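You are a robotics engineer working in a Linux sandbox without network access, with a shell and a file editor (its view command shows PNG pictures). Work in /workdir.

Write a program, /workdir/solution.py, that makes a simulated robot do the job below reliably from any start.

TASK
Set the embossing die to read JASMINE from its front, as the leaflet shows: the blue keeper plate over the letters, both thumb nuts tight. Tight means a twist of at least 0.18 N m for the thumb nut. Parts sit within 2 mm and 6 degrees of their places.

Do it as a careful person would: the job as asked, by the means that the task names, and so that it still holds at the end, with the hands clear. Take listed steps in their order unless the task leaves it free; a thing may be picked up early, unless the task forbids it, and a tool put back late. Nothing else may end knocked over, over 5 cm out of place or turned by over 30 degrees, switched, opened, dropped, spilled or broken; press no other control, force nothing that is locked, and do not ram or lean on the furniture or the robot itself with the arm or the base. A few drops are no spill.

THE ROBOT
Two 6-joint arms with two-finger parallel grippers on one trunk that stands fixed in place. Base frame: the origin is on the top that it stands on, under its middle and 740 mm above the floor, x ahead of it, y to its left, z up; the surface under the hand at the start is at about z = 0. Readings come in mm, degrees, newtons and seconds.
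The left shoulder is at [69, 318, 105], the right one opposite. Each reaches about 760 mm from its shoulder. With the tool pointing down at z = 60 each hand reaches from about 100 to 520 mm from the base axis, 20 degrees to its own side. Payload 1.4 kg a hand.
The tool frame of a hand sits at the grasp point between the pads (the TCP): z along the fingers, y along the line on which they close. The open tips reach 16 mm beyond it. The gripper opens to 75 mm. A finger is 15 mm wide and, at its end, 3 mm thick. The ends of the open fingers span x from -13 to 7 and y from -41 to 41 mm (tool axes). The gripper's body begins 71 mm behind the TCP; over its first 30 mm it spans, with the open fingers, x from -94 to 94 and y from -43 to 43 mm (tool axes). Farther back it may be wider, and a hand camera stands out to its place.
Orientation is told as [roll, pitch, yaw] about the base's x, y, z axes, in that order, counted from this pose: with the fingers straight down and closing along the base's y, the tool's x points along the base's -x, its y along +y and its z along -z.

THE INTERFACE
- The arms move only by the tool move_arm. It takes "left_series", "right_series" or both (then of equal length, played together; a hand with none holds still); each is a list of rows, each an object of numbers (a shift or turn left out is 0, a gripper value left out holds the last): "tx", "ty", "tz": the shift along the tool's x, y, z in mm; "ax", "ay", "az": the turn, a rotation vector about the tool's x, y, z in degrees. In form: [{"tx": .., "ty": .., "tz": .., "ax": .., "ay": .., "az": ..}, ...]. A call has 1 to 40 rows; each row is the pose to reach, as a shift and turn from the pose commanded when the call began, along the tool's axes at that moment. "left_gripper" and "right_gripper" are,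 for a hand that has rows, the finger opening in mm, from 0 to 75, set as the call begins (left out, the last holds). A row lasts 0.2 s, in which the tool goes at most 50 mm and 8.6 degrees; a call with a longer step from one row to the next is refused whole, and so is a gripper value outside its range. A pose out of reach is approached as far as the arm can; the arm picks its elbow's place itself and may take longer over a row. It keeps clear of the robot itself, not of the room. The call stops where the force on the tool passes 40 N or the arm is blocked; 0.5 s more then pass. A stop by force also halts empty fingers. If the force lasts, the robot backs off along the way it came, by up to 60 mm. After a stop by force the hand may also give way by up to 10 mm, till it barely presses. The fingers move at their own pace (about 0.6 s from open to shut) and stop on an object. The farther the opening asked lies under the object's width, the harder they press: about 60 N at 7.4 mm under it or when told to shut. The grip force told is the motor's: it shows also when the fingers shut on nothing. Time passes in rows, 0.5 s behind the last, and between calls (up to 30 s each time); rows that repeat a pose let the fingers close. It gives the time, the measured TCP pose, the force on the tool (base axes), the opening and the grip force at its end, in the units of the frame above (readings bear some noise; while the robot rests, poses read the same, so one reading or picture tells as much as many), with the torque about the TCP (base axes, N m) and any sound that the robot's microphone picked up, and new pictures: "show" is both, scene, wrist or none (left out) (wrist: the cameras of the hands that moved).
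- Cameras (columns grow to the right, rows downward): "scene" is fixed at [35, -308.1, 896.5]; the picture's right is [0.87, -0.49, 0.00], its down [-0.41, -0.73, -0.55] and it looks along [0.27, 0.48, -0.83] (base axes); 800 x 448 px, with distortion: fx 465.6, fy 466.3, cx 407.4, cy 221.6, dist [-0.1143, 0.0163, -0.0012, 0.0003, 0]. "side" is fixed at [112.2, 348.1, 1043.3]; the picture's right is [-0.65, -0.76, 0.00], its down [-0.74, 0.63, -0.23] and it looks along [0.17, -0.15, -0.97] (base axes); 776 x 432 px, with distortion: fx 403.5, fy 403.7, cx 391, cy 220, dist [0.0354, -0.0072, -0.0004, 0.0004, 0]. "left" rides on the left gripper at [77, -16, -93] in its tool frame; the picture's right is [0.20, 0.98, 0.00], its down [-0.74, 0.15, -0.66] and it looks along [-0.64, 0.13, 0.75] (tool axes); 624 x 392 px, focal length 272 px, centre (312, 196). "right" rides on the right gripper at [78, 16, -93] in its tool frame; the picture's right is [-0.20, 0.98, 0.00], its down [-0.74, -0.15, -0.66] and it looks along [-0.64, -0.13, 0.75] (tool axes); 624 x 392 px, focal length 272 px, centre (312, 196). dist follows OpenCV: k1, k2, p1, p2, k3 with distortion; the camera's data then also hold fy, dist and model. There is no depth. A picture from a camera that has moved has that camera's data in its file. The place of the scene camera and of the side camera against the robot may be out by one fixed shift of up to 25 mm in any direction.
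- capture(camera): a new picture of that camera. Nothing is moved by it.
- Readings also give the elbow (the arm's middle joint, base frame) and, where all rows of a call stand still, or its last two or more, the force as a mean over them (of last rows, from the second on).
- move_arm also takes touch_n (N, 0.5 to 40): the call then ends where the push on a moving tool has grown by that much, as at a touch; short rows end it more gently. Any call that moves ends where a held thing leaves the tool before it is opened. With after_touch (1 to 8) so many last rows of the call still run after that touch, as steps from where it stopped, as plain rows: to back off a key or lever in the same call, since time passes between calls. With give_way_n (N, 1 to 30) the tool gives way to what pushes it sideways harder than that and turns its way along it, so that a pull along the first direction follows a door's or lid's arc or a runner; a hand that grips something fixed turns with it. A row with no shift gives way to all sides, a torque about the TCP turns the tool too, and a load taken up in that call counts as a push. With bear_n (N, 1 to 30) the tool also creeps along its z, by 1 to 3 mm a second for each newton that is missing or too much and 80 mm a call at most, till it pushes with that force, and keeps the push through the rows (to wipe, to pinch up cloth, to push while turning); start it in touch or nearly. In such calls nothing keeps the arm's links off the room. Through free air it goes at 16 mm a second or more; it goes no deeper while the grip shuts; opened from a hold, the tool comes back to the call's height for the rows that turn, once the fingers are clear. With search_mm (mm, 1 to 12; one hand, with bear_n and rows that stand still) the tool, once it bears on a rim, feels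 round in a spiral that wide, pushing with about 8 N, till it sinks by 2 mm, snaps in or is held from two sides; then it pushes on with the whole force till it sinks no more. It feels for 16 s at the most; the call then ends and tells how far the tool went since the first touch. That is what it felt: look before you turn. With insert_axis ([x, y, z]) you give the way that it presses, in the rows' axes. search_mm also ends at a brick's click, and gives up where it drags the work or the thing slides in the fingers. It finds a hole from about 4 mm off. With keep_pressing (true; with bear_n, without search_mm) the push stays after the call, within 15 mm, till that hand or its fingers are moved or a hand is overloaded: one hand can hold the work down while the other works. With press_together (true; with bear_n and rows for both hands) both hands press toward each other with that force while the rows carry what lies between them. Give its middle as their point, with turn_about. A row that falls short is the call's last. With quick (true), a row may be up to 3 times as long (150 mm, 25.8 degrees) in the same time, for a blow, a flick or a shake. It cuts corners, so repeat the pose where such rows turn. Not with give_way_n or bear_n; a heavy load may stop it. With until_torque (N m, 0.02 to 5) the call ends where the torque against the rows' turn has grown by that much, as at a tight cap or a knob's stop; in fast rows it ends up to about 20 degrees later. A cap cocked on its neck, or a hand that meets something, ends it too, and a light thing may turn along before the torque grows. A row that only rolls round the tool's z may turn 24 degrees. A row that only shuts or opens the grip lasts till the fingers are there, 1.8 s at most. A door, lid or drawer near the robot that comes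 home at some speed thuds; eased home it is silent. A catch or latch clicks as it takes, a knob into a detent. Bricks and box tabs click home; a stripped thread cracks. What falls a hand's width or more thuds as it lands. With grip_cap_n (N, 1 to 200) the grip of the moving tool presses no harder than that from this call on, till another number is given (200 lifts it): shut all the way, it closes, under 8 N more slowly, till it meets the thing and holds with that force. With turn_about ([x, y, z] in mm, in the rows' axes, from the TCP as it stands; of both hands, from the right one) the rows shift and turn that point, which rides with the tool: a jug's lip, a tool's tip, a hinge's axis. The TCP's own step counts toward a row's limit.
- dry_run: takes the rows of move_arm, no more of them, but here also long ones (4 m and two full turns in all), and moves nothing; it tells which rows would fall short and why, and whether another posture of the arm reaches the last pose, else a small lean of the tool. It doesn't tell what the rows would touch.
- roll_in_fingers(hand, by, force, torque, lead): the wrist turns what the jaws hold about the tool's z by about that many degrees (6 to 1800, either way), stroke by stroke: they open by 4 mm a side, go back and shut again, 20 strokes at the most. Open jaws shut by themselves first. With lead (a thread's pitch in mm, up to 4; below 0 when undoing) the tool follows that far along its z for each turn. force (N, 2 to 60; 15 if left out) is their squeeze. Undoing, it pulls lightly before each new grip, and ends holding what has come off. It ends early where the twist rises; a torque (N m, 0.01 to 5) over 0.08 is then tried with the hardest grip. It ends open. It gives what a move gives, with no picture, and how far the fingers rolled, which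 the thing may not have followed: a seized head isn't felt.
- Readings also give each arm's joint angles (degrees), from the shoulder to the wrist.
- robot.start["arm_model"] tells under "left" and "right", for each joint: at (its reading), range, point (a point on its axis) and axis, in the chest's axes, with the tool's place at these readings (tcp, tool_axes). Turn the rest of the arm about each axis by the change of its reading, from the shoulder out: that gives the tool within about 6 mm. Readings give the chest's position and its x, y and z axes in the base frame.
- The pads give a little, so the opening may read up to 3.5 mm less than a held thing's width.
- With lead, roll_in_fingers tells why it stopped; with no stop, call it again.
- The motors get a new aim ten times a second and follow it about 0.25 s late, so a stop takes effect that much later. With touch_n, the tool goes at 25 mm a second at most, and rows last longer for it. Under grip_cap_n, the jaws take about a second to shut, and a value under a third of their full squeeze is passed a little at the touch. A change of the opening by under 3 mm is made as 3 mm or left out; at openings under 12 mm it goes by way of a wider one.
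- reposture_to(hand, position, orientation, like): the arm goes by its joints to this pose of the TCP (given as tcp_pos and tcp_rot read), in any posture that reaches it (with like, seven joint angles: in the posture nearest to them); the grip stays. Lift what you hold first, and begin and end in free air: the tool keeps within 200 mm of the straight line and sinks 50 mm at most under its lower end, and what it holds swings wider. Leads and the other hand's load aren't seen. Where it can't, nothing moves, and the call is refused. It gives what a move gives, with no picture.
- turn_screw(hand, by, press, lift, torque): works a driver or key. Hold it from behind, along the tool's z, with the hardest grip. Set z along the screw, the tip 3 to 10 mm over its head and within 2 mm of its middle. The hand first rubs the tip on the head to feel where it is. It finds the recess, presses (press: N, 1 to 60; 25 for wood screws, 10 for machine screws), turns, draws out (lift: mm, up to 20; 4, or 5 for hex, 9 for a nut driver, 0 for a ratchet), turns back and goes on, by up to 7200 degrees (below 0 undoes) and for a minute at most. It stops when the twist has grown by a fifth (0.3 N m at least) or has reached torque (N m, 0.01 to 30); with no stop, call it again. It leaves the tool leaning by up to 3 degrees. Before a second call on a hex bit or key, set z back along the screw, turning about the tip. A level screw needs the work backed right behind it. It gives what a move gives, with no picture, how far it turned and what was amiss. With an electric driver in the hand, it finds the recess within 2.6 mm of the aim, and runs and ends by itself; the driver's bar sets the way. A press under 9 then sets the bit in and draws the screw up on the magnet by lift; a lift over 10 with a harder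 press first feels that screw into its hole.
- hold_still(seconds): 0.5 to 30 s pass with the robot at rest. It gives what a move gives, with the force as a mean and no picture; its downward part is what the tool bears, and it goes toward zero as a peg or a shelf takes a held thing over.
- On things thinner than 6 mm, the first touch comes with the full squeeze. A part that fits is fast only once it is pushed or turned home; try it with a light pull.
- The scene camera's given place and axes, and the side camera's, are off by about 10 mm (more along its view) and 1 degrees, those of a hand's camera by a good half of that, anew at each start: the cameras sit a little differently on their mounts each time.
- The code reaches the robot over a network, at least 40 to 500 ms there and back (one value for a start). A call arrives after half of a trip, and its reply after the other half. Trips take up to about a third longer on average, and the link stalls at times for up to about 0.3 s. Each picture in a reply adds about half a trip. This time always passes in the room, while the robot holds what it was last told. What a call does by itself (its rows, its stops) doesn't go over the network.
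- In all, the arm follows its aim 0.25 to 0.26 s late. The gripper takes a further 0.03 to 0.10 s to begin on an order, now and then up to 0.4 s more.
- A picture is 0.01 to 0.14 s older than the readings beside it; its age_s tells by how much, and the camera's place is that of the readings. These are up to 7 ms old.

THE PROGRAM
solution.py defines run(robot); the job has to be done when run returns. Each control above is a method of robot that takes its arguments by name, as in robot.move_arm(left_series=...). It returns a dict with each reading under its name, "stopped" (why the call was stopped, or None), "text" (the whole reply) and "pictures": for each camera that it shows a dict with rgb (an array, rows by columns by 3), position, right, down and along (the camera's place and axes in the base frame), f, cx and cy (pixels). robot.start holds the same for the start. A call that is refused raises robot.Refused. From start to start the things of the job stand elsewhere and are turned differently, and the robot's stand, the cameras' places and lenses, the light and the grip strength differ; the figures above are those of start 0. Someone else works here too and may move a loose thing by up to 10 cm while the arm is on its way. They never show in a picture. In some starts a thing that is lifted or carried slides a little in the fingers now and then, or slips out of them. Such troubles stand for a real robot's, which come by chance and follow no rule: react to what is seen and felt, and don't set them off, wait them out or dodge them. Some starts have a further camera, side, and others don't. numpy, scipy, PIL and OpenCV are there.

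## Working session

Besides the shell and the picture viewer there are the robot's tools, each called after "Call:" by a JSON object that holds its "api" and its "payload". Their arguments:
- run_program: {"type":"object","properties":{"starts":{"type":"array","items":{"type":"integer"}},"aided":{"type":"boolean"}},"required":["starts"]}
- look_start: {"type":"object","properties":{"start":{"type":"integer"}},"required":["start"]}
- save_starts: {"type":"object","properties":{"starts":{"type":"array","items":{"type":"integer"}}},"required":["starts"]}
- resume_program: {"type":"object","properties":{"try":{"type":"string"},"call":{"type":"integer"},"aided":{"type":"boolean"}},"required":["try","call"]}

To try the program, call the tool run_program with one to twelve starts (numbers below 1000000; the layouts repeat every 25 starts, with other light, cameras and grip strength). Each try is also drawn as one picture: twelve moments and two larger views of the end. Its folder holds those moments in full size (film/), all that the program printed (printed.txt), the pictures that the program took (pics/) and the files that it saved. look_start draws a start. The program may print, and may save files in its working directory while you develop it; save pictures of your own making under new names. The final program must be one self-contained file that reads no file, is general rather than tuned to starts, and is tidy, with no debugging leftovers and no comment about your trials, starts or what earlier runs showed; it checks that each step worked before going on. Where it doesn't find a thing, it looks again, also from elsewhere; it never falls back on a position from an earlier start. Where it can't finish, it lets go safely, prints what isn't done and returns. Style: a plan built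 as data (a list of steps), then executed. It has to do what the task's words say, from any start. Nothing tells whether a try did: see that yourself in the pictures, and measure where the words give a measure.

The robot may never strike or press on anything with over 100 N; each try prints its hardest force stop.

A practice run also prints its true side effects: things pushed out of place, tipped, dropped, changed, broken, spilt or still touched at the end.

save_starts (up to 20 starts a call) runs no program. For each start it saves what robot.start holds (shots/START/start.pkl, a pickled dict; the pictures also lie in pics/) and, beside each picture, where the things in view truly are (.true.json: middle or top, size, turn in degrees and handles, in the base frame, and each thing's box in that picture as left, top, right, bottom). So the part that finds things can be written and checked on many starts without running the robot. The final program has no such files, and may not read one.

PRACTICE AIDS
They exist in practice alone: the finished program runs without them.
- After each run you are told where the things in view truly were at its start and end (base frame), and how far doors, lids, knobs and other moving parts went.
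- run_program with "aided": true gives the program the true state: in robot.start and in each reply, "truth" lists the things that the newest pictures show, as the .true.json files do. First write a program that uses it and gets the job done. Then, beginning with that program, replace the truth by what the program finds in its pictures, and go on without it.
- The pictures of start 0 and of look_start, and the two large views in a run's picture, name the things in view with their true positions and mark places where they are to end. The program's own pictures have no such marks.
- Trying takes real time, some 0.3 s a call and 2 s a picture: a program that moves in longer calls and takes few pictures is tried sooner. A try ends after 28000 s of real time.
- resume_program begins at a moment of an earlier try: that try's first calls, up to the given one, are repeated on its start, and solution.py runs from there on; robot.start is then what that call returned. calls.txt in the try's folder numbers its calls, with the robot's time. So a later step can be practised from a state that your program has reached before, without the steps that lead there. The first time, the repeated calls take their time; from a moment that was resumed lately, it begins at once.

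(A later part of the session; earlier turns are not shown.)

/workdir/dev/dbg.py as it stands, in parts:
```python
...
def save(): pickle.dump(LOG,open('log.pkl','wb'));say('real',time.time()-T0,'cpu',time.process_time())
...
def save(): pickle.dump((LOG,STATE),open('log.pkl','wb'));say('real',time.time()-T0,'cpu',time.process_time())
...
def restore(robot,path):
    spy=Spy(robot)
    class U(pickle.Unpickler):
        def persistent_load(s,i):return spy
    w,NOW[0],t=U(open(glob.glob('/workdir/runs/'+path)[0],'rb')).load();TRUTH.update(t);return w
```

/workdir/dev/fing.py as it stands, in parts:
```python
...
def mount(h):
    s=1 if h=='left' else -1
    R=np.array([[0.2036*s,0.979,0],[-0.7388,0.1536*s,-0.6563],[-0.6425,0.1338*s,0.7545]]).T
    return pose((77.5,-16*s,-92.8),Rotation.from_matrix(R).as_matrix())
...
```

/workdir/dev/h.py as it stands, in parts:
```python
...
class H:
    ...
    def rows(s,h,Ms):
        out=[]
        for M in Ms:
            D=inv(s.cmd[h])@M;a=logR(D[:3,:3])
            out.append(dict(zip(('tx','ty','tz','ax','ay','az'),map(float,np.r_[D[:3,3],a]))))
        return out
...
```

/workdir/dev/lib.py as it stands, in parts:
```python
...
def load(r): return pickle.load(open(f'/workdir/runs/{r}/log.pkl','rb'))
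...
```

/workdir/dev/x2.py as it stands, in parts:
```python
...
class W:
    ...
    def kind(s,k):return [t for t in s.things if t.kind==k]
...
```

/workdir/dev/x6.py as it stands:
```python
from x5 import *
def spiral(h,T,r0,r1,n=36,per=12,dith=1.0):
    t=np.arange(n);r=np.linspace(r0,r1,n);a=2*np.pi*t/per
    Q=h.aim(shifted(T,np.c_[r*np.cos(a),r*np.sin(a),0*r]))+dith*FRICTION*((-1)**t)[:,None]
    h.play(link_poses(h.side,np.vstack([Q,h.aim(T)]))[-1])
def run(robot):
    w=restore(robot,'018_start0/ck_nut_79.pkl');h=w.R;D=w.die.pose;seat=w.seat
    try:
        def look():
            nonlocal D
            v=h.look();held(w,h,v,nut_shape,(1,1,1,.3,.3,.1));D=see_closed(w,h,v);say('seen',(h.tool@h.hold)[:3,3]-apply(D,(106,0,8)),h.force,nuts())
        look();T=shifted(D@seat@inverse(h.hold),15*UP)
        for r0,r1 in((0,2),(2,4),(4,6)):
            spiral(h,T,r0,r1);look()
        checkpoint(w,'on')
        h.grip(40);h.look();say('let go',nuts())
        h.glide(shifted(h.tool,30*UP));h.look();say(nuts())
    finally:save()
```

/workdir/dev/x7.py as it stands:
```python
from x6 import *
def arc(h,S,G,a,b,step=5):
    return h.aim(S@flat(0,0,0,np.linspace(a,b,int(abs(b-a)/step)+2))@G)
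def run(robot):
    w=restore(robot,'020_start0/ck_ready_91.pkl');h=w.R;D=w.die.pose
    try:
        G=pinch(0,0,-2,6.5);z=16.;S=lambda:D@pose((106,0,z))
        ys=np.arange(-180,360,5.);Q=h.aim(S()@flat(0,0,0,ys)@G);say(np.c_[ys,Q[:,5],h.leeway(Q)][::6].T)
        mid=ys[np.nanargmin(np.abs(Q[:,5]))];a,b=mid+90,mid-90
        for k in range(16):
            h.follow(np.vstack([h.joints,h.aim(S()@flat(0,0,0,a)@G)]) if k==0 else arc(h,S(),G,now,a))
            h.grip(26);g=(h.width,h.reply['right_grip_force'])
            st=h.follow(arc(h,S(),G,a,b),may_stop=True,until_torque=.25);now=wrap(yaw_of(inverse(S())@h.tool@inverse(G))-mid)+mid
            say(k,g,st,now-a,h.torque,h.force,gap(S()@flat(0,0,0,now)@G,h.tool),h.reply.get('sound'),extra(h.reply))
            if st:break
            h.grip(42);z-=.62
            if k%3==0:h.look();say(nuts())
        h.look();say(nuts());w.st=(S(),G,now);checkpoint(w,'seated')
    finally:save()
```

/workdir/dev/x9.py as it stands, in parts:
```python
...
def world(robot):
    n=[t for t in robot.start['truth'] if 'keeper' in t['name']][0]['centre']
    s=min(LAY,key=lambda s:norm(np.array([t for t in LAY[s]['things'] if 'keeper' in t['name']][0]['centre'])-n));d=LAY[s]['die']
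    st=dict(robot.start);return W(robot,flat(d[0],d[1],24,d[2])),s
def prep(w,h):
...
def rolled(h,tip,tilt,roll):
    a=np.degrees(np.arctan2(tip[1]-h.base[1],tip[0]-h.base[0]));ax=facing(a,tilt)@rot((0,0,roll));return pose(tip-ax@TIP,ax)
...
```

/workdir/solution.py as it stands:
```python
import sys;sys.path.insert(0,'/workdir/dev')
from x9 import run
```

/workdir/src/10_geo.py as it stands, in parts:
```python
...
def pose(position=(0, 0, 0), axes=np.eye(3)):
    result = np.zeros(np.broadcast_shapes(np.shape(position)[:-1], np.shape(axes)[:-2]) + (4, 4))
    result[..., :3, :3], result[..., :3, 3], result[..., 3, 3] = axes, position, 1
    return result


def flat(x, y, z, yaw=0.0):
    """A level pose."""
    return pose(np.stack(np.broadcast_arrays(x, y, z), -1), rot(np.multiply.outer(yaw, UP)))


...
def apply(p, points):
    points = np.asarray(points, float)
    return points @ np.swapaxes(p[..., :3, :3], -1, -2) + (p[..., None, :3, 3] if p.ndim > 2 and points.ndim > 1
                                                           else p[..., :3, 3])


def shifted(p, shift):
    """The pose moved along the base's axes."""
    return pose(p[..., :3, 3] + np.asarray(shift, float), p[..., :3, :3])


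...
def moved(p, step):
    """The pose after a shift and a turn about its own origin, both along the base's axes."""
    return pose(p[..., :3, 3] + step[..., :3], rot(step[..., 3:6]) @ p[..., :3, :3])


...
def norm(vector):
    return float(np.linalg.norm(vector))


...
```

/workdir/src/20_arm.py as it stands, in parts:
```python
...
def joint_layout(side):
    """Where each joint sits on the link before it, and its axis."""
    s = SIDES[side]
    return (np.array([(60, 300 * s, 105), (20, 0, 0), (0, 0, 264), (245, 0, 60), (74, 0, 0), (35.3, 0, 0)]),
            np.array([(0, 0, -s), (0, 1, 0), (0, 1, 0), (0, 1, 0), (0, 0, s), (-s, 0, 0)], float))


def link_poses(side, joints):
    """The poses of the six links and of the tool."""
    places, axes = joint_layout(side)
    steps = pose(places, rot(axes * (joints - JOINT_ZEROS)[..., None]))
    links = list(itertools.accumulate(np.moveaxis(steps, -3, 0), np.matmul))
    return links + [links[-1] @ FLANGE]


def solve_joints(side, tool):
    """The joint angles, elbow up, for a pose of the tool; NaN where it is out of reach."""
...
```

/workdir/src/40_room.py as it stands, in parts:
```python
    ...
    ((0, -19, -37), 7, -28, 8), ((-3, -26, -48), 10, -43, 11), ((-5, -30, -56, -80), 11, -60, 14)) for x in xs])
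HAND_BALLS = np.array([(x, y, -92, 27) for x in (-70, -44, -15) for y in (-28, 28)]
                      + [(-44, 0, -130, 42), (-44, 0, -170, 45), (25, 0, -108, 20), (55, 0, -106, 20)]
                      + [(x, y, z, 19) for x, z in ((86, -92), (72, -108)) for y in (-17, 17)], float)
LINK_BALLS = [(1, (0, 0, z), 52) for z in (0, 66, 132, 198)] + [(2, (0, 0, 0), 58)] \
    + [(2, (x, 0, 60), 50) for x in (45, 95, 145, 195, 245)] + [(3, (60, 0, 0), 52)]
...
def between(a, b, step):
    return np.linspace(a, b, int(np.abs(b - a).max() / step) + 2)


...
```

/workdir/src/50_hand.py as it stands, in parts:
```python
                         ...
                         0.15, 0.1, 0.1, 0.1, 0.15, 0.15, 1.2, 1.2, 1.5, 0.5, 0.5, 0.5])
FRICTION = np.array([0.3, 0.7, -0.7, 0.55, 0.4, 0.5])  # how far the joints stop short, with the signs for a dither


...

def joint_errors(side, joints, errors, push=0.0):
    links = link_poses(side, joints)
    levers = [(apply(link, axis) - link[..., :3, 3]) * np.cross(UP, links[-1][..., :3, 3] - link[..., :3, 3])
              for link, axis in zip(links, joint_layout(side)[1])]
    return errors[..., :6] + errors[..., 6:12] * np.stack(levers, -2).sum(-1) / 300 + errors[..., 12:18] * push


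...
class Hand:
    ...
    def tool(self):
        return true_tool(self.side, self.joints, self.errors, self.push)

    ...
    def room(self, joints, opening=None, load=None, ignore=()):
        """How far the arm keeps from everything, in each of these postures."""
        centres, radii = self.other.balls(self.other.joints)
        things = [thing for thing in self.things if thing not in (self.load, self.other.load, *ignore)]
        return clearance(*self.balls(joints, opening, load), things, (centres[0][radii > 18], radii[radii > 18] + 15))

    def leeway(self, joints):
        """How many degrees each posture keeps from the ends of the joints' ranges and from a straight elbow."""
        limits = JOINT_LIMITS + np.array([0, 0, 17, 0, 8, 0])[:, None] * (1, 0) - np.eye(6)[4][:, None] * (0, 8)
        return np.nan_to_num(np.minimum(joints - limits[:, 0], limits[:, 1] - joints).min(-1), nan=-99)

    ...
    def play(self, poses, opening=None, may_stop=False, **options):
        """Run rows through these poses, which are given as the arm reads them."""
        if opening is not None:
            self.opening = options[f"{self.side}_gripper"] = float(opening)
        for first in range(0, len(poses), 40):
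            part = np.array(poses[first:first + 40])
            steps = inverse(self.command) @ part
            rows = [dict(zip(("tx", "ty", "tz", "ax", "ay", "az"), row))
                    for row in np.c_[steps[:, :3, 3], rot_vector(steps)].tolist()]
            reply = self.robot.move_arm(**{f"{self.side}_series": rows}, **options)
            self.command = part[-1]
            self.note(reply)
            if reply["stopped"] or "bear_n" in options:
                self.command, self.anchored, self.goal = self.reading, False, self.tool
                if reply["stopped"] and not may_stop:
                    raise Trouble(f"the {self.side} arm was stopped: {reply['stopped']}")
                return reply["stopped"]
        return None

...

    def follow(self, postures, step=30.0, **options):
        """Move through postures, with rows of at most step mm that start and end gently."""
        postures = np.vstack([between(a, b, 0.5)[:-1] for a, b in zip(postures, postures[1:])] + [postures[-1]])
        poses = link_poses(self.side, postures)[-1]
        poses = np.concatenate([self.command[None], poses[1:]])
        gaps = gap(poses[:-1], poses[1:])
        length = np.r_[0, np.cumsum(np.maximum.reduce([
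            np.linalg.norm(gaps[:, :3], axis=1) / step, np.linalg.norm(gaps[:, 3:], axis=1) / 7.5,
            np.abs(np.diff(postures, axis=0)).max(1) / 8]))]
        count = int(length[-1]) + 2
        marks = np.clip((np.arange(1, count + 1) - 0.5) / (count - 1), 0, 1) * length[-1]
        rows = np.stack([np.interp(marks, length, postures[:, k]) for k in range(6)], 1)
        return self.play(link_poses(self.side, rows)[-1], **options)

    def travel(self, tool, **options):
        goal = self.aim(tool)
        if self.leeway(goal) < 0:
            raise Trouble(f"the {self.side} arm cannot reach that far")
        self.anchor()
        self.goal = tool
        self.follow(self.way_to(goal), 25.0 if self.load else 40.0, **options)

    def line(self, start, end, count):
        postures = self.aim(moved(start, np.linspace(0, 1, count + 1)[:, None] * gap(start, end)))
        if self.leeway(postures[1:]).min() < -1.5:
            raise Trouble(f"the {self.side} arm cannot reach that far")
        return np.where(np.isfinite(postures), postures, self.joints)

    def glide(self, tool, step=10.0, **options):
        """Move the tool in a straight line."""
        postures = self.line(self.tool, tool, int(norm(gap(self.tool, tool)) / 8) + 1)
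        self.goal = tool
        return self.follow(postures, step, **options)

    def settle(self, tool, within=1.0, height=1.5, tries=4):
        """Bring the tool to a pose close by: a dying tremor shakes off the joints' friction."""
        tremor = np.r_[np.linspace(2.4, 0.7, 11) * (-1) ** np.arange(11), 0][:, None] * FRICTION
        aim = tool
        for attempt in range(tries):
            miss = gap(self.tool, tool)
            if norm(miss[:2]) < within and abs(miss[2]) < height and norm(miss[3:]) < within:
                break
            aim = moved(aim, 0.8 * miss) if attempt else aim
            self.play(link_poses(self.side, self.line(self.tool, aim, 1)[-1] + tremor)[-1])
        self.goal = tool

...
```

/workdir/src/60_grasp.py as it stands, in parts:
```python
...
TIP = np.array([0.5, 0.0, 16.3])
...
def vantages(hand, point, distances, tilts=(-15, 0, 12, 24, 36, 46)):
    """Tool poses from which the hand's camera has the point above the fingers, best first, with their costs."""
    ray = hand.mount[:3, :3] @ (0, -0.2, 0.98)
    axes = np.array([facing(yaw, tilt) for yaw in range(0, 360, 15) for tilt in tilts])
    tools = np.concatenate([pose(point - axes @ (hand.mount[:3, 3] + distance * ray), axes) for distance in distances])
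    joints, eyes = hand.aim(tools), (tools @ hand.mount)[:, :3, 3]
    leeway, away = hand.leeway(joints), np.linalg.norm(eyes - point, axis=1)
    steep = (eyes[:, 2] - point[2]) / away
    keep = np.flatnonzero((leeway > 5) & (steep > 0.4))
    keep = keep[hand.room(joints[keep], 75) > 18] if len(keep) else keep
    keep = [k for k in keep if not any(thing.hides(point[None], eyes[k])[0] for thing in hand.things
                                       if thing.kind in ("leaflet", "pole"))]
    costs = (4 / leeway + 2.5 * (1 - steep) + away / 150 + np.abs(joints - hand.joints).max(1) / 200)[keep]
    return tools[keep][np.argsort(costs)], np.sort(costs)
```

Call:
{"api": "run_program", "payload": {"starts": [8,12], "aided": true}}

```text
start 8: the program ran to its end; ended at 240 s after 121 calls; force stops 0; side effects: none; picture: runs/025_start8/film.png
truly, at the start (base frame, mm): letter j block middle [334.0, 61.0, 19.0], turned 14.0 degrees; letter a block middle [288.0, 50.0, 19.0], turned 14.0 degrees; letter s block middle [321.0, 116.0, 19.0], turned 14.0 degrees; letter m block middle [181.0, 81.0, 19.0], turned 14.0 degrees; letter i block middle [274.0, 104.0, 19.0], turned 14.0 degrees; letter n block middle [148.0, 15.0, 19.0], turned 14.0 degrees; letter e block middle [194.0, 27.0, 19.0], turned 14.0 degrees; keeper plate middle [752.0, 102.0, 18.0], turned -25.0 degrees; thumb nut middle [768.0, -14.0, 9.0], turned -86.0 degrees; thumb nut middle [732.0, -84.0, 9.0], turned -15.0 degrees; leaflet middle [552.0, 311.0, 133.0], turned -5.0 degrees; letter l block middle [227.0, 93.0, 19.0], turned 14.0 degrees; letter tray middle [234.0, 65.0, 7.0], turned 14.0 degrees; letter o block middle [241.0, 38.0, 19.0], turned 14.0 degrees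; letter t block middle [134.0, 70.0, 19.0], turned 14.0 degrees; plate rest middle [752.0, 102.0, 7.0], turned -25.0 degrees
truly, at the end (base frame, mm): letter j block middle [334.0, 61.0, 19.0], turned 14.0 degrees; letter a block middle [288.0, 50.0, 19.0], turned 14.0 degrees; letter s block middle [321.0, 116.0, 19.0], turned 14.0 degrees; letter m block middle [181.0, 81.0, 19.0], turned 14.0 degrees; letter i block middle [274.0, 104.0, 19.0], turned 14.0 degrees; letter n block middle [148.0, 15.0, 19.0], turned 14.0 degrees; letter e block middle [194.0, 27.0, 19.0], turned 14.0 degrees; keeper plate middle [752.0, 102.0, 18.0], turned -25.0 degrees; thumb nut middle [768.0, -14.0, 9.0], turned -86.0 degrees; thumb nut middle [732.0, -84.0, 9.0], turned -15.0 degrees; letter l block middle [227.0, 93.0, 19.0], turned 14.0 degrees; leaflet middle [552.0, 311.0, 133.0], turned -5.0 degrees; letter t block middle [134.0, 70.0, 19.0], turned 14.0 degrees; letter tray middle [234.0, 65.0, 7.0], turned 14.0 degrees; letter o block middle [241.0, 38.0, 19.0], turned 14.0 degrees

start 12: the program ran to its end; ended at 96 s after 38 calls; force stops 0; side effects: none; picture: runs/025_start12/film.png
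truly, at the start (base frame, mm): letter j block middle [383.0, 89.0, 19.0], turned 19.0 degrees; letter a block middle [338.0, 74.0, 19.0], turned 19.0 degrees; letter s block middle [365.0, 142.0, 19.0], turned 19.0 degrees; letter m block middle [229.0, 95.0, 19.0], turned 19.0 degrees; letter i block middle [320.0, 127.0, 19.0], turned 19.0 degrees; letter n block middle [202.0, 27.0, 19.0], turned 19.0 degrees; letter e block middle [247.0, 42.0, 19.0], turned 19.0 degrees; keeper plate middle [796.0, 121.0, 18.0], turned 23.0 degrees; thumb nut middle [744.0, -122.0, 9.0], turned -59.0 degrees; thumb nut middle [709.0, 9.0, 9.0], turned -159.0 degrees; letter l block middle [274.0, 111.0, 19.0], turned 19.0 degrees; leaflet middle [559.0, 314.0, 133.0], turned 2.0 degrees; letter tray middle [284.0, 84.0, 7.0], turned 19.0 degrees; letter o block middle [293.0, 58.0, 19.0], turned 19.0 degrees; letter t block middle [184.0, 80.0, 19.0], turned 19.0 degrees; plate rest middle [796.0, 121.0, 7.0], turned 23.0 degrees
truly, at the end (base frame, mm): letter j block middle [383.0, 89.0, 19.0], turned 19.0 degrees; letter a block middle [338.0, 74.0, 19.0], turned 19.0 degrees; letter s block middle [365.0, 142.0, 19.0], turned 19.0 degrees; letter m block middle [229.0, 95.0, 19.0], turned 19.0 degrees; letter i block middle [320.0, 127.0, 19.0], turned 19.0 degrees; letter n block middle [202.0, 27.0, 19.0], turned 19.0 degrees; letter e block middle [247.0, 42.0, 19.0], turned 19.0 degrees; keeper plate middle [796.0, 121.0, 18.0], turned 23.0 degrees; thumb nut middle [744.0, -122.0, 9.0], turned -59.0 degrees; thumb nut middle [709.0, 9.0, 9.0], turned -159.0 degrees; letter o block middle [293.0, 58.0, 19.0], turned 19.0 degrees; letter tray middle [284.0,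 84.0, 7.0], turned 19.0 degrees; letter l block middle [274.0, 111.0, 19.0], turned 19.0 degrees; letter t block middle [184.0, 80.0, 19.0], turned 19.0 degrees; leaflet middle [559.0, 314.0, 133.0], turned 2.0 degrees; plate rest middle [796.0, 121.0, 7.0], turned 23.0 degrees
```

```bash
cd /workdir; cut -c1-330 runs/025_start*/out.txt; ls runs/025_start*/ck*
```

```text
[9|16s] mount 0.8518518518518519 [ 1.53 -4.09 -0.94  0.02 -0.03 -0.45]
[10|18s] die 0.83 432 [-4.62  2.42 -2.42  1.81  1.95  3.51]
[12|25s] die 0.74 448 [-0.01  2.74  1.03 -4.44 -1.16 -0.62]
[12|25s] [ 21.76  42.26  52.34  80.37  74.32 112.46]
[14|30s] die 0.67 296 [-2.32 -0.66 -9.25  0.47  3.66 -1.07]
[14|30s] [ 47.88  38.82  65.33  68.19 124.57  75.96]
[16|38s] die 0.82 406 [ 0.07 -2.51 -1.24  2.38 -0.57 -0.46]
[16|38s] [  40.45   40.32   55.42   80.39  101.17 -111.67]
[18|44s] die 0.92 455 [-0.67 -2.3  -0.95 -0.14  0.15  0.26]
[18|44s] [ 21.62  57.75  24.72  79.37  72.23 -38.03]
[20|49s] die 0.72 308 [ 0.64 -1.19 -1.21 -0.18 -0.09 -0.44]
[20|49s] [ 37.64  13.78 103.53  30.64  99.27  16.56]
[27|68s] mount 0.6851851851851852 [-3.45 -0.87  8.02  0.47  0.07  0.07]
[28|69s] die 0.70 348 [ -9.31  23.83 -12.6    2.02   5.48   2.38]
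[30|73s] die 0.75 378 [-0.28  1.72 -0.12 -0.38 -0.31  0.17]
[30|73s] [41.61 23.44 90.   36.93 96.68 12.58]
[32|78s] die 0.76 372 [ 0.59  0.46  3.03 -0.45 -0.78 -0.27]
[32|78s] [ 51.62  47.5   47.65  74.26 121.78  65.9 ]
[34|84s] die 0.64 323 [ 0.98  2.13 -1.6  -0.01  0.41 -0.07]
[34|84s] [ 27.81  31.84  76.29  51.04  65.25 -37.02]
[36|89s] die 0.79 348 [ 0.41  0.46  0.03 -0.23 -0.14  0.08]
[36|89s] [ 49.79  33.69  71.22  53.9  116.72  47.87]
[38|95s] die 0.69 369 [-0.15 -0.76 -0.88 -0.04  0.2  -0.07]
[38|95s] [ 29.47  49.06  50.27  65.45  59.93 -50.6 ]
[38|95s] real 78.2475655078888 cpu 13.28503832
[9|17s] mount 0.7977941176470589 [  2.48 -10.06  -5.09  -0.08  -0.8   -0.13]
[10|18s] die 0.79 395 [22.97  7.97 11.51  4.46 -1.68 -1.68]
[12|25s] die 0.88 513 [-18.71  -0.18  -0.78  -1.16  -0.39  -0.08]
[12|25s] [ 21.21  46.18  45.57  78.73  73.66 111.69]
[14|34s] die 0.76 353 [-14.47  -7.55   3.18  -0.25  -1.48   0.24]
[14|34s] [ 36.34  50.67  43.7   81.95  86.62 -99.75]
[16|41s] die 0.82 353 [-9.08 -3.77 -5.61 -0.69  0.29 -0.19]
[16|41s] [ 40.16  12.96 103.72  26.62 102.64  24.21]
[18|46s] die 0.76 354 [ 0.56 -1.65  0.53  0.04  0.01 -0.24]
[18|46s] [ 38.85  41.98  59.32  50.97 116.22  49.81]
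[20|52s] die 0.93 495 [-1.95 -0.64 -1.3  -0.05  0.4   0.21]
[20|52s] [ 16.42  39.22  64.44  72.15  52.55 -85.85]
[31|72s] 50 0 [ 621.67 -298.07    2.97] [[24.7, 0.8], [19.0, 1.8], [11.8, 1.0], [6.9, 1.4], [0.4, 1.2], [-4.9, 1.7], [-11.2, 0.7], [-14.5, 4.1], [-15.4, 6.6]]
[42|89s] 62 0 [ 621.37 -299.39   32.24] [[24.9, 1.2], [19.3, 1.2], [13.0, 1.4], [7.1, 1.8], [1.9, 2.9], [-4.5, 2.7], [-11.4, 1.3], [-13.4, 5.6]]
[53|109s] 75 90 [ 621.75 -299.31   22.62] [[24.4, 3.0], [16.0, 2.1], [10.2, 2.1], [4.9, 1.5], [-0.9, 1.8], [-7.3, 3.4], [-8.3, 3.7], [-9.1, 5.5]]
[64|132s] 75 -90 [ 622.63 -299.72   20.53] [[22.3, 2.1], [16.7, 2.3], [11.6, 1.9], [4.1, 2.3], [-2.8, 2.1], [-8.3, 3.9], [-9.3, 4.0], [-10.5, 5.7]]
[76|154s] 65 45 [ 621.94 -298.2    16.99] [[24.3, 1.4], [17.4, 1.2], [10.9, 1.6], [6.0, 2.2], [-1.3, 1.2], [-6.1, 2.1], [-11.9, 1.0], [-18.8, 1.7], [-24.6, 1.8]]
[88|174s] 65 -45 [ 623.08 -301.86   30.51] [[23.9, 1.7], [17.9, 1.7], [12.1, 1.1], [5.7, 1.7], [-0.2, 3.8], [-6.2, 1.5], [-11.5, 1.4], [-12.7, 2.6], [-12.9, 6.2]]
[100|197s] 78 110 [ 621.73 -299.39   50.9 ] [[23.7, 0.9], [18.3, 1.9], [11.6, 2.4], [5.8, 1.5], [-1.4, 3.6], [-7.6, 1.8], [-8.3, 2.9], [-9.3, 4.8], [-10.2, 3.6]]
[110|219s] 78 -110 [ 620.38 -299.96   51.51] [[23.2, 2.0], [17.3, 1.4], [11.4, 1.7], [6.1, 1.8], [0.2, 1.9], [-4.3, 3.0], [-5.4, 5.6]]
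[120|237s] 20 0 [ 501.2  -299.18    0.6 ] [[24.9, 1.5], [19.4, 1.6], [14.7, 2.1], [6.8, 1.2], [0.4, 1.5], [-0.9, 4.1], [-1.2, 8.6]]
[121|240s] real 157.51461362838745 cpu 9.450957391
runs/025_start12/ck_prep_38.pkl
runs/025_start8/ck_prep_20.pkl
```

```bash
cd /workdir; python3 - <<'E'
s=open('src/40_room.py').read()
a=s.index('HAND_BALLS =');b=s.index('LINK_BALLS =')
s=s[:a]+'''HAND_BALLS = np.array([(x, y, -82, 13) for x in (-77, -53, -29, -5) for y in (-35, 35)]
                      + [(x, y, -98, 27) for x in (-66, -20) for y in (-16, 16)]
                      + [(-44, 0, -130, 42), (-44, 0, -170, 45), (25, 0, -108, 20), (52, 0, -106, 20)]
                      + [(84, y, -95, 11.5) for y in (-20, 0, 20)] + [(72, y, -108, 19) for y in (-15, 15)], float)
'''+s[b:]
open('src/40_room.py','w').write(s)
E
cat > dev/x10.py <<'E'
from x9 import *
def allnuts():return [(t['centre'],t['yaw'],t['tilt']) for t in TRUTH['nuts']]
def peek(w,h,th,shape,z):
    T,c=vantages(h,th.pose[:3,3]+10*UP,(150,200,260,320));h.travel(T[0],opening=75);return see(w,h,th,shape,z)
def run(robot):
    w=restore(robot,'025_start8/ck_prep_20.pkl');h=w.R
    try:
      for n,goal in zip(sorted(w.kind('nut'),key=lambda t:t.pose[1,3]),((655,-130),(700,-70))):
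        P=peek(w,h,n,nut_shape,0);p=P[:3,3];u=(p-h.base)*(1,1,0);say(norm(u),p,allnuts());u/=norm(u)
        for ahead in(10,8,6,4,2,0,-2,-4):
            c=[(t,r,T) for t in range(40,72,2) for r in(90,-90) for T in[rolled(h,p+ahead*u+20*UP,t,r)] if h.leeway(h.aim(T))>0 and h.room(h.aim(T),0,ignore=[n])[0]>2]
            if c:break
        t,r,T=c[min(2,len(c)-1)];say(ahead,t,r,h.aim(T))
        U=shifted(T,25*UP-12*u);h.travel(U,opening=0);say('over',gap(U,h.tool),h.joints);P=see(w,h,n,nut_shape,0);T=shifted(T,P[:3,3]-p)
        h.glide(shifted(T,7*UP-1*u),4);say('near',gap(T,h.tool),h.joints,h.force);see(w,h,n,nut_shape,0)
        h.glide(shifted(T,-9*UP),3);h.look();say('down',gap(T,h.tool),h.force,allnuts())
        for f in(.2,.6,1):
            E=shifted(T,np.r_[(goal-p[:2])*f,-9]);h.follow(h.line(h.goal,E,6),5);h.goal=E;h.look();say(f,gap(E,h.tool),h.force,allnuts())
        h.glide(shifted(h.tool,35*UP));h.look();say(allnuts());n.pose=flat(*goal,0)
    finally:save()
E
sed -i 's/x9/x10/' solution.py
```

```text
(no output)
```

Call:
{"api": "resume_program", "payload": {"try": "025_start8", "call": 20, "aided": true}}

```text
start 8: the program crashed; ended at 82 s after 16 calls; force stops 0; side effects: none; picture: runs/026_start8/film.png
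truly, at the start (base frame, mm): letter j block middle [334.0, 61.0, 19.0], turned 14.0 degrees; letter a block middle [288.0, 50.0, 19.0], turned 14.0 degrees; letter s block middle [321.0, 116.0, 19.0], turned 14.0 degrees; letter m block middle [181.0, 81.0, 19.0], turned 14.0 degrees; letter i block middle [274.0, 104.0, 19.0], turned 14.0 degrees; letter n block middle [148.0, 15.0, 19.0], turned 14.0 degrees; letter e block middle [194.0, 27.0, 19.0], turned 14.0 degrees; keeper plate middle [752.0, 102.0, 18.0], turned -25.0 degrees; thumb nut middle [768.0, -14.0, 9.0], turned -86.0 degrees; thumb nut middle [732.0, -84.0, 9.0], turned -15.0 degrees; leaflet middle [552.0, 311.0, 133.0], turned -5.0 degrees; letter l block middle [227.0, 93.0, 19.0], turned 14.0 degrees; letter tray middle [234.0, 65.0, 7.0], turned 14.0 degrees; letter o block middle [241.0, 38.0, 19.0], turned 14.0 degrees; letter t block middle [134.0, 70.0, 19.0], turned 14.0 degrees; plate rest middle [752.0, 102.0, 7.0], turned -25.0 degrees
truly, at the end (base frame, mm): letter j block middle [334.0, 61.0, 19.0], turned 14.0 degrees; letter a block middle [288.0, 50.0, 19.0], turned 14.0 degrees; letter s block middle [321.0, 116.0, 19.0], turned 14.0 degrees; letter m block middle [181.0, 81.0, 19.0], turned 14.0 degrees; letter i block middle [274.0, 104.0, 19.0], turned 14.0 degrees; letter n block middle [148.0, 15.0, 19.0], turned 14.0 degrees; letter e block middle [194.0, 27.0, 19.0], turned 14.0 degrees; keeper plate middle [752.0, 102.0, 18.0], turned -25.0 degrees; thumb nut middle [768.0, -14.0, 9.0], turned -86.0 degrees; thumb nut middle [741.0, -87.0, 9.0], turned -23.0 degrees; plate rest middle [752.0, 102.0, 7.0], turned -25.0 degrees; letter l block middle [227.0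, 93.0, 19.0], turned 14.0 degrees; leaflet middle [552.0, 311.0, 133.0], turned -5.0 degrees; letter t block middle [134.0, 70.0, 19.0], turned 14.0 degrees; letter tray middle [234.0, 65.0, 7.0], turned 14.0 degrees; letter o block middle [241.0, 38.0, 19.0], turned 14.0 degrees
Traceback (most recent call last):
  File "/workdir/dev/x10.py", line 9, in run
    P=peek(w,h,n,nut_shape,0);p=P[:3,3];u=(p-h.base)*(1,1,0);say(norm(u),p,allnuts());u/=norm(u)
  File "/workdir/dev/x10.py", line 4, in peek
    T,c=vantages(h,th.pose[:3,3]+10*UP,(150,200,260,320));h.travel(T[0],opening=75);return see(w,h,th,shape,z)
                                                                   ~^^^
IndexError: index 0 is out of bounds for axis 0 with size 0
```

```bash
cd /workdir; cut -c1-330 runs/026_start*/out.txt
```

```text
[22|56s] nut 0.87 0.92 73 [-3.68 -7.41  0.29 -0.09  0.51  0.  ]
[22|56s] 700.1141918338335 [728.32 -91.41   0.29] [([768.0, -14.0, 9.0], -86.0, 0), ([732.0, -84.0, 9.0], -15.0, 0)]
[22|56s] 10 50 90 [12.89 66.85 41.52 17.52 85.05 89.39]
[23|60s] over [-2.35  6.   11.5   0.03 -0.72  0.96] [13.08 59.87 47.27 18.1  84.71 88.96]
[24|61s] nut 0.97 0.96 76 [-3.49 -2.46 -2.09  0.28 -0.19 -0.  ]
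[25|64s] near [-2.77  3.05 13.08 -0.07 -0.46  0.49] [12.89 63.59 45.64 16.2  84.88 89.06] [-7.3 -1.5  0.2]
[26|65s] nut 0.87 0.94 64 [-0.66 -0.49  0.95 -0.02  0.06  0.  ]
[28|69s] down [-0.2   3.88  1.1   0.28 -0.8   0.22] [ 0.4 -0.9  1.7] [([768.0, -14.0, 9.0], -86.0, 0), ([732.0, -84.0, 9.0], -15.0, 0)]
[30|72s] 0.2 [ 4.91  7.02 10.22  0.9  -2.31  0.16] [5.2 1.6 0.4] [([768.0, -14.0, 9.0], -86.0, 0), ([731.0, -85.0, 9.0], -14.0, 0)]
[32|75s] 0.6 [-1.22  5.86 -6.83  0.3   0.54  0.3 ] [ 3.5  1.2 -0.4] [([768.0, -14.0, 9.0], -86.0, 0), ([741.0, -87.0, 9.0], -23.0, 0)]
[34|79s] 1 [-0.25  3.19 -6.86  0.06  0.77 -0.04] [ 4.2  1.5 -0.7] [([768.0, -14.0, 9.0], -86.0, 0), ([741.0, -87.0, 9.0], -23.0, 0)]
[36|81s] [([768.0, -14.0, 9.0], -86.0, 0), ([741.0, -87.0, 9.0], -23.0, 0)]
[36|81s] real 54.90803837776184 cpu 0.900905243
```

```bash
cd /workdir/dev; cat > t13.py <<'E'
from lib import *
for r in sys.argv[1:]:
  LOG,ST=load(r)
  for side in SIDES:
    S=[s for s in ST if s[1]==side and s[2] is not None];rows=[]
    for a,b in zip(S,S[1:]):
        if not b[4]:continue
        ca,cb,rb=(solve_joints(side,x) for x in(a[2],b[2],b[3]))
        rows.append(np.r_[cb-ca,cb-rb,rb,b[6][2]])
    if len(rows)<8:continue
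    R=np.array(rows);R=R[np.isfinite(R).all(1)];o=[]
    for j in range(6):
        for sg in(1,-1):
            e=R[(sg*R[:,j]>2.0),6+j];o.append('%5.2f±%.2f(%d)'%(np.median(e),1.48*np.median(np.abs(e-np.median(e))),len(e)) if len(e) else '-')
        o.append('|')
    print(r,side,*o)
E
python3 t13.py 009_start0 010_start0 013_start0 021_start0 025_start8 025_start12
```

```text
Traceback (most recent call last):
  File "/workdir/dev/t13.py", line 3, in <module>
    LOG,ST=load(r)
    ^^^^^^
ValueError: too many values to unpack (expected 2)
```

```bash
cd /workdir/dev; python3 t13.py 013_start0 021_start0 025_start8 025_start12 026_start8 2>&1 | tail; python3 t13.py 010_start0
```

```text
013_start0 right  0.13±0.06(3) -0.52±0.04(2) |  0.61±0.34(7) -0.42±0.35(4) |  0.42±0.45(8) -0.57±0.57(8) |  0.19±0.23(7) -0.32±0.18(7) |  0.11±0.11(4) -0.41±0.04(3) |  0.06±0.19(2) -0.35±0.20(6) |
021_start0 right  0.16±0.10(15) -0.13±0.13(16) | - - | - - | - - | - - |  0.87±0.19(16) -0.37±0.12(15) |
025_start8 right  0.22±0.07(6) -0.23±0.05(7) |  0.75±0.12(14) -0.87±0.17(14) |  0.30±0.30(13) -0.70±0.31(11) |  0.64±0.61(15) -0.56±0.35(15) |  0.20±0.09(7) -0.36±0.16(7) |  0.32±0.18(8) -0.35±0.11(6) |
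025_start12 left  0.11±0.11(4) -0.16±0.05(3) |  0.78±0.51(4) -0.41±0.01(3) |  0.11±0.20(3) -0.20±1.59(4) |  0.39±0.19(3) -0.32±0.82(3) |  0.55±0.35(3) -0.41±0.02(3) |  0.39±0.18(3) -0.26±0.13(4) |
025_start12 right  0.19±0.09(3) -0.17±0.10(4) |  0.35±0.37(4) -0.75±0.45(3) |  0.58±0.04(2) -0.16±0.65(5) |  0.03±0.03(3) -0.57±0.07(3) |  0.50±0.06(2) -0.27±0.15(5) |  0.48±0.05(3) -0.32±0.15(4) |
026_start8 right - -0.29±0.00(1) |  0.95±0.09(2) -0.93±0.05(4) |  0.30±0.13(4) -0.56±0.09(2) |  0.52±0.00(1)  0.11±0.65(5) |  0.27±0.00(1) - |  0.36±0.00(1) - |Traceback (most recent call last):
  File "/workdir/dev/t13.py", line 3, in <module>
    LOG,ST=load(r)
    ^^^^^^
ValueError: too many values to unpack (expected 2)
```

```bash
cd /workdir; python3 - <<'E'
s=open('src/50_hand.py').read()
s=s.replace('''FRICTION = np.array([0.3, 0.7, -0.7, 0.55, 0.4, 0.5])  # how far the joints stop short, with the signs for a dither
''','''LAG = np.array([0.2, 0.7, 0.5, 0.45, 0.3, 0.4])  # how far friction keeps the joints behind their command
TREMOR = np.array([0.3, 0.7, -0.7, 0.55, 0.4, 0.5])  # a shake of the joints that just overcomes it
STIFFNESS = np.array([80, 80, 80, 10, 10, 10]) * np.radians(1000)  # N mm a degree
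WEIGHTS = {"block": 0.4, "nut": 0.7, "plate": 3.0}
''')
s=s.replace('''def joint_errors(side, joints, errors, push=0.0):
    links = link_poses(side, joints)
    levers = [(apply(link, axis) - link[..., :3, 3]) * np.cross(UP, links[-1][..., :3, 3] - link[..., :3, 3])
              for link, axis in zip(links, joint_layout(side)[1])]
    return errors[..., :6] + errors[..., 6:12] * np.stack(levers, -2).sum(-1) / 300 + errors[..., 12:18] * push
''','''def levers(side, joints, point=(0, 0, 0)):
    """The torque on each joint from a unit weight at a point of the tool."""
    links = link_poses(side, joints)
    return np.stack([(apply(link, axis) - link[..., :3, 3]) * np.cross(UP, apply(links[-1], point) - link[..., :3, 3])
                     for link, axis in zip(links, joint_layout(side)[1])], -2).sum(-1)


def joint_errors(side, joints, errors, push=0.0):
    return errors[..., :6] + errors[..., 6:12] * levers(side, joints) / 300 + errors[..., 12:18] * push
''')
a=s.index('    def follow(');b=s.index('    def travel(')
s=s[:a]+'''    def drive(self, postures, press=0.0, **options):
        """One row for each posture, commanded so that the soft joints bear the load and press down with press."""
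        if self.load:
            postures = postures - WEIGHTS[self.load.kind] * levers(self.side, postures, self.hold[:3, 3]) / STIFFNESS
        postures = postures + press * levers(self.side, postures, TIP) / STIFFNESS
        return self.play(link_poses(self.side, postures)[-1], **options)

    def follow(self, postures, step=30.0, **options):
        """Move through postures, with rows of at most step mm that start and end gently and lead the friction."""
        postures = np.vstack([between(a, b, 0.5)[:-1] for a, b in zip(postures, postures[1:])] + [postures[-1]])
        poses = link_poses(self.side, postures)[-1]
        gaps = gap(poses[:-1], poses[1:])
        length = np.r_[0, np.cumsum(np.maximum.reduce([
            np.linalg.norm(gaps[:, :3], axis=1) / step, np.linalg.norm(gaps[:, 3:], axis=1) / 7,
            np.abs(np.diff(postures, axis=0)).max(1) / 8]))]
        count = int(length[-1]) + 2
        marks = np.clip((np.arange(count + 1) - 0.5) / (count - 1), 0, 1) * length[-1]
        rows = np.stack([np.interp(marks, length, postures[:, k]) for k in range(6)], 1)
        leads = itertools.accumulate(np.diff(rows, axis=0), lambda lead, change: np.clip(lead + 4 * change, -LAG, LAG),
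                                     initial=np.zeros(6))
        return self.drive(rows[1:] + np.array(list(leads))[1:], **options)

'''+s[b:]
s=s.replace('[:, None] * FRICTION','[:, None] * TREMOR').replace("self.play(link_poses(self.side, self.line(self.tool, aim, 1)[-1] + tremor)[-1])","self.drive(self.line(self.tool, aim, 1)[-1] + tremor)")
s=s.replace('''        for first in range(0, len(poses), 40):
''','''        ends = np.concatenate([self.command[None], poses])
        parts = (np.linalg.norm(gap(ends[:-1], ends[1:]).reshape(-1, 2, 3), axis=2) / (48, 8.3)).max(1) // 1 + 1
        poses = [moved(a, gap(a, b) * (k + 1) / n) for a, b, n in zip(ends, ends[1:], parts) for k in range(int(n))]
        for first in range(0, len(poses), 40):
''')
open('src/50_hand.py','w').write(s)
s=open('src/60_grasp.py').read()
s=s.replace('''    ray = hand.mount[:3, :3] @ (0, -0.2, 0.98)
''','''    spots = [apply(hand.mount, distance * np.array(ray))
             for distance in distances for ray in ((0, -0.24, 0.97), (0, 0, 1))]
''').replace('''    tools = np.concatenate([pose(point - axes @ (hand.mount[:3, 3] + distance * ray), axes) for distance in distances])
''','''    tools = np.concatenate([pose(point - axes @ spot, axes) for spot in spots])
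''').replace("steep > 0.4","steep > 0.3").replace("has the point above the fingers","has the point in view")
open('src/60_grasp.py','w').write(s)
s=open('dev/x10.py').read()
s=s.replace("(150,200,260,320)","(150,200,260,320,400)")
s=s.replace("h.glide(shifted(T,-9*UP),3);h.look()","h.glide(T,3,press=4);h.look()").replace("np.r_[(goal-p[:2])*f,-9]);h.follow(h.line(h.goal,E,6),5)","np.r_[(goal-p[:2])*f,0]);h.follow(h.line(h.goal,E,6),5,press=4)")
open('dev/x10.py','w').write(s)
E
sed -i 's/FRICTION/TREMOR/' dev/x6.py
```

```text
(no output)
```

Call:
{"api": "resume_program", "payload": {"try": "025_start8", "call": 20, "aided": true}}

```text
start 8: the program ran to its end; ended at 108 s after 32 calls; force stops 0; side effects: none; picture: runs/027_start8/film.png
truly, at the start (base frame, mm): letter j block middle [334.0, 61.0, 19.0], turned 14.0 degrees; letter a block middle [288.0, 50.0, 19.0], turned 14.0 degrees; letter s block middle [321.0, 116.0, 19.0], turned 14.0 degrees; letter m block middle [181.0, 81.0, 19.0], turned 14.0 degrees; letter i block middle [274.0, 104.0, 19.0], turned 14.0 degrees; letter n block middle [148.0, 15.0, 19.0], turned 14.0 degrees; letter e block middle [194.0, 27.0, 19.0], turned 14.0 degrees; keeper plate middle [752.0, 102.0, 18.0], turned -25.0 degrees; thumb nut middle [768.0, -14.0, 9.0], turned -86.0 degrees; thumb nut middle [732.0, -84.0, 9.0], turned -15.0 degrees; leaflet middle [552.0, 311.0, 133.0], turned -5.0 degrees; letter l block middle [227.0, 93.0, 19.0], turned 14.0 degrees; letter tray middle [234.0, 65.0, 7.0], turned 14.0 degrees; letter o block middle [241.0, 38.0, 19.0], turned 14.0 degrees; letter t block middle [134.0, 70.0, 19.0], turned 14.0 degrees; plate rest middle [752.0, 102.0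, 7.0], turned -25.0 degrees
truly, at the end (base frame, mm): letter j block middle [334.0, 61.0, 19.0], turned 14.0 degrees; letter a block middle [288.0, 50.0, 19.0], turned 14.0 degrees; letter s block middle [321.0, 116.0, 19.0], turned 14.0 degrees; letter m block middle [181.0, 81.0, 19.0], turned 14.0 degrees; letter i block middle [274.0, 104.0, 19.0], turned 14.0 degrees; letter n block middle [148.0, 15.0, 19.0], turned 14.0 degrees; letter e block middle [194.0, 27.0, 19.0], turned 14.0 degrees; keeper plate middle [752.0, 102.0, 18.0], turned -25.0 degrees; thumb nut middle [762.0, -19.0, 12.0], turned -82.0 degrees; thumb nut middle [725.0, -103.0, 12.0], turned -48.0 degrees; plate rest middle [752.0, 102.0, 7.0], turned -25.0 degrees; letter l block middle [227.0, 93.0, 19.0], turned 14.0 degrees; leaflet middle [552.0, 311.0, 133.0], turned -5.0 degrees; letter t block middle [134.0, 70.0, 19.0], turned 14.0 degrees; letter tray middle [234.0, 65.0, 7.0], turned 14.0 degrees; letter o block middle [241.0, 38.0, 19.0], turned 14.0 degrees
```

```bash
cd /workdir; cut -c1-330 runs/027_start*/out.txt
```

```text
[22|56s] nut 0.87 0.86 68 [-8.58 -9.34 -1.38 -0.13  0.36 -0.  ]
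[22|56s] 694.8573891516054 [723.42 -93.34  -1.38] [([768.0, -14.0, 9.0], -86.0, 0), ([732.0, -84.0, 9.0], -15.0, 0)]
[22|56s] 10 50 90 [12.81 64.69 46.13 15.06 85.02 89.36]
[23|60s] over [-0.63  2.71  1.73 -0.06 -0.17  0.4 ] [12.77 58.96 51.16 15.61 84.9  89.17]
[24|61s] nut 0.94 0.92 73 [ 0.65 -0.94 -0.24  0.32  0.03 -0.  ]
[25|64s] near [-2.13  0.24  8.11  0.15 -0.19 -0.09] [12.66 63.46 46.91 15.25 85.02 89.51] [-7.3 -1.4 -0.4]
[26|65s] nut 0.87 0.89 56 [-0.6   0.16  1.17 -0.26 -0.15  0.  ]
[28|67s] down [-0.92  0.33 -1.03 -0.19  0.55  0.1 ] [-5.8 -1.3  4.9] [([768.0, -14.0, 9.0], -86.0, 0), ([733.0, -84.0, 9.0], -15.0, 3)]
[30|70s] 0.2 [-0.59  3.81 -0.44  0.27 -0.14  0.33] [4.8 1.9 3.4] [([768.0, -14.0, 9.0], -86.0, 0), ([732.0, -84.0, 9.0], -15.0, 0)]
[32|74s] 0.6 [ -6.61   5.46 -17.05  -0.77   2.09   1.01] [5.4 2.8 1.6] [([768.0, -14.0, 9.0], -86.0, 0), ([735.0, -82.0, 9.0], -34.0, 0)]
[34|77s] 1 [ -7.99   3.87 -17.23  -0.96   2.25   1.02] [4.6 2.  1.3] [([768.0, -14.0, 9.0], -86.0, 0), ([735.0, -82.0, 9.0], -34.0, 0)]
[36|80s] [([768.0, -14.0, 9.0], -86.0, 0), ([735.0, -82.0, 9.0], -34.0, 0)]
[38|84s] nut 0.86 0.89 71 [-5.74 -9.32 -0.54 -0.03  0.08 -0.  ]
[38|84s] 754.7960444756555 [762.26 -23.32  -0.54] [([768.0, -14.0, 9.0], -86.0, 0), ([735.0, -82.0, 9.0], -34.0, 0)]
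[38|84s] 10 70 90 [17.23 77.72 37.69 -9.63 84.47 90.78]
[39|88s] over [-2.95  0.15 -4.09 -0.21  0.56  0.29] [ 17.07  69.55  48.83 -12.01  84.14  90.68]
[40|89s] nut 0.84 0.87 69 [-0.57 -1.12 -0.03  0.31  0.4  -0.  ]
[41|91s] near [-1.04 -0.53  9.45  0.07 -0.16 -0.18] [ 17.12  75.58  40.02 -10.04  84.59  90.88] [0.8 0.3 0.6]
[42|92s] nut 0.84 0.88 56 [ 0.92  1.09  0.24 -0.26  0.09  0.  ]
[44|95s] down [-0.57 -1.04 -1.5  -0.3   0.35  0.33] [-5.5 -1.7  4.4] [([769.0, -14.0, 10.0], -86.0, 5), ([735.0, -82.0, 9.0], -34.0, 0)]
[46|98s] 0.2 [-1.19  4.82 -0.45 -0.2  -0.15  0.47] [5.5 2.5 2. ] [([766.0, -15.0, 9.0], -85.0, 0), ([735.0, -82.0, 9.0], -34.0, 0)]
[48|101s] 0.6 [-3.1   5.68 -5.52 -0.67  0.19  0.84] [5.9 2.9 1.6] [([762.0, -19.0, 12.0], -82.0, 43), ([727.0, -91.0, 12.0], -35.0, 20)]
[50|105s] 1 [ -4.88   3.05 -11.97  -0.88   1.82   0.13] [4.9 2.2 1.7] [([762.0, -19.0, 12.0], -82.0, 43), ([725.0, -103.0, 12.0], -48.0, 44)]
[52|108s] [([762.0, -19.0, 12.0], -82.0, 43), ([725.0, -103.0, 12.0], -48.0, 44)]
[52|108s] real 47.283090353012085 cpu 1.240744272
```

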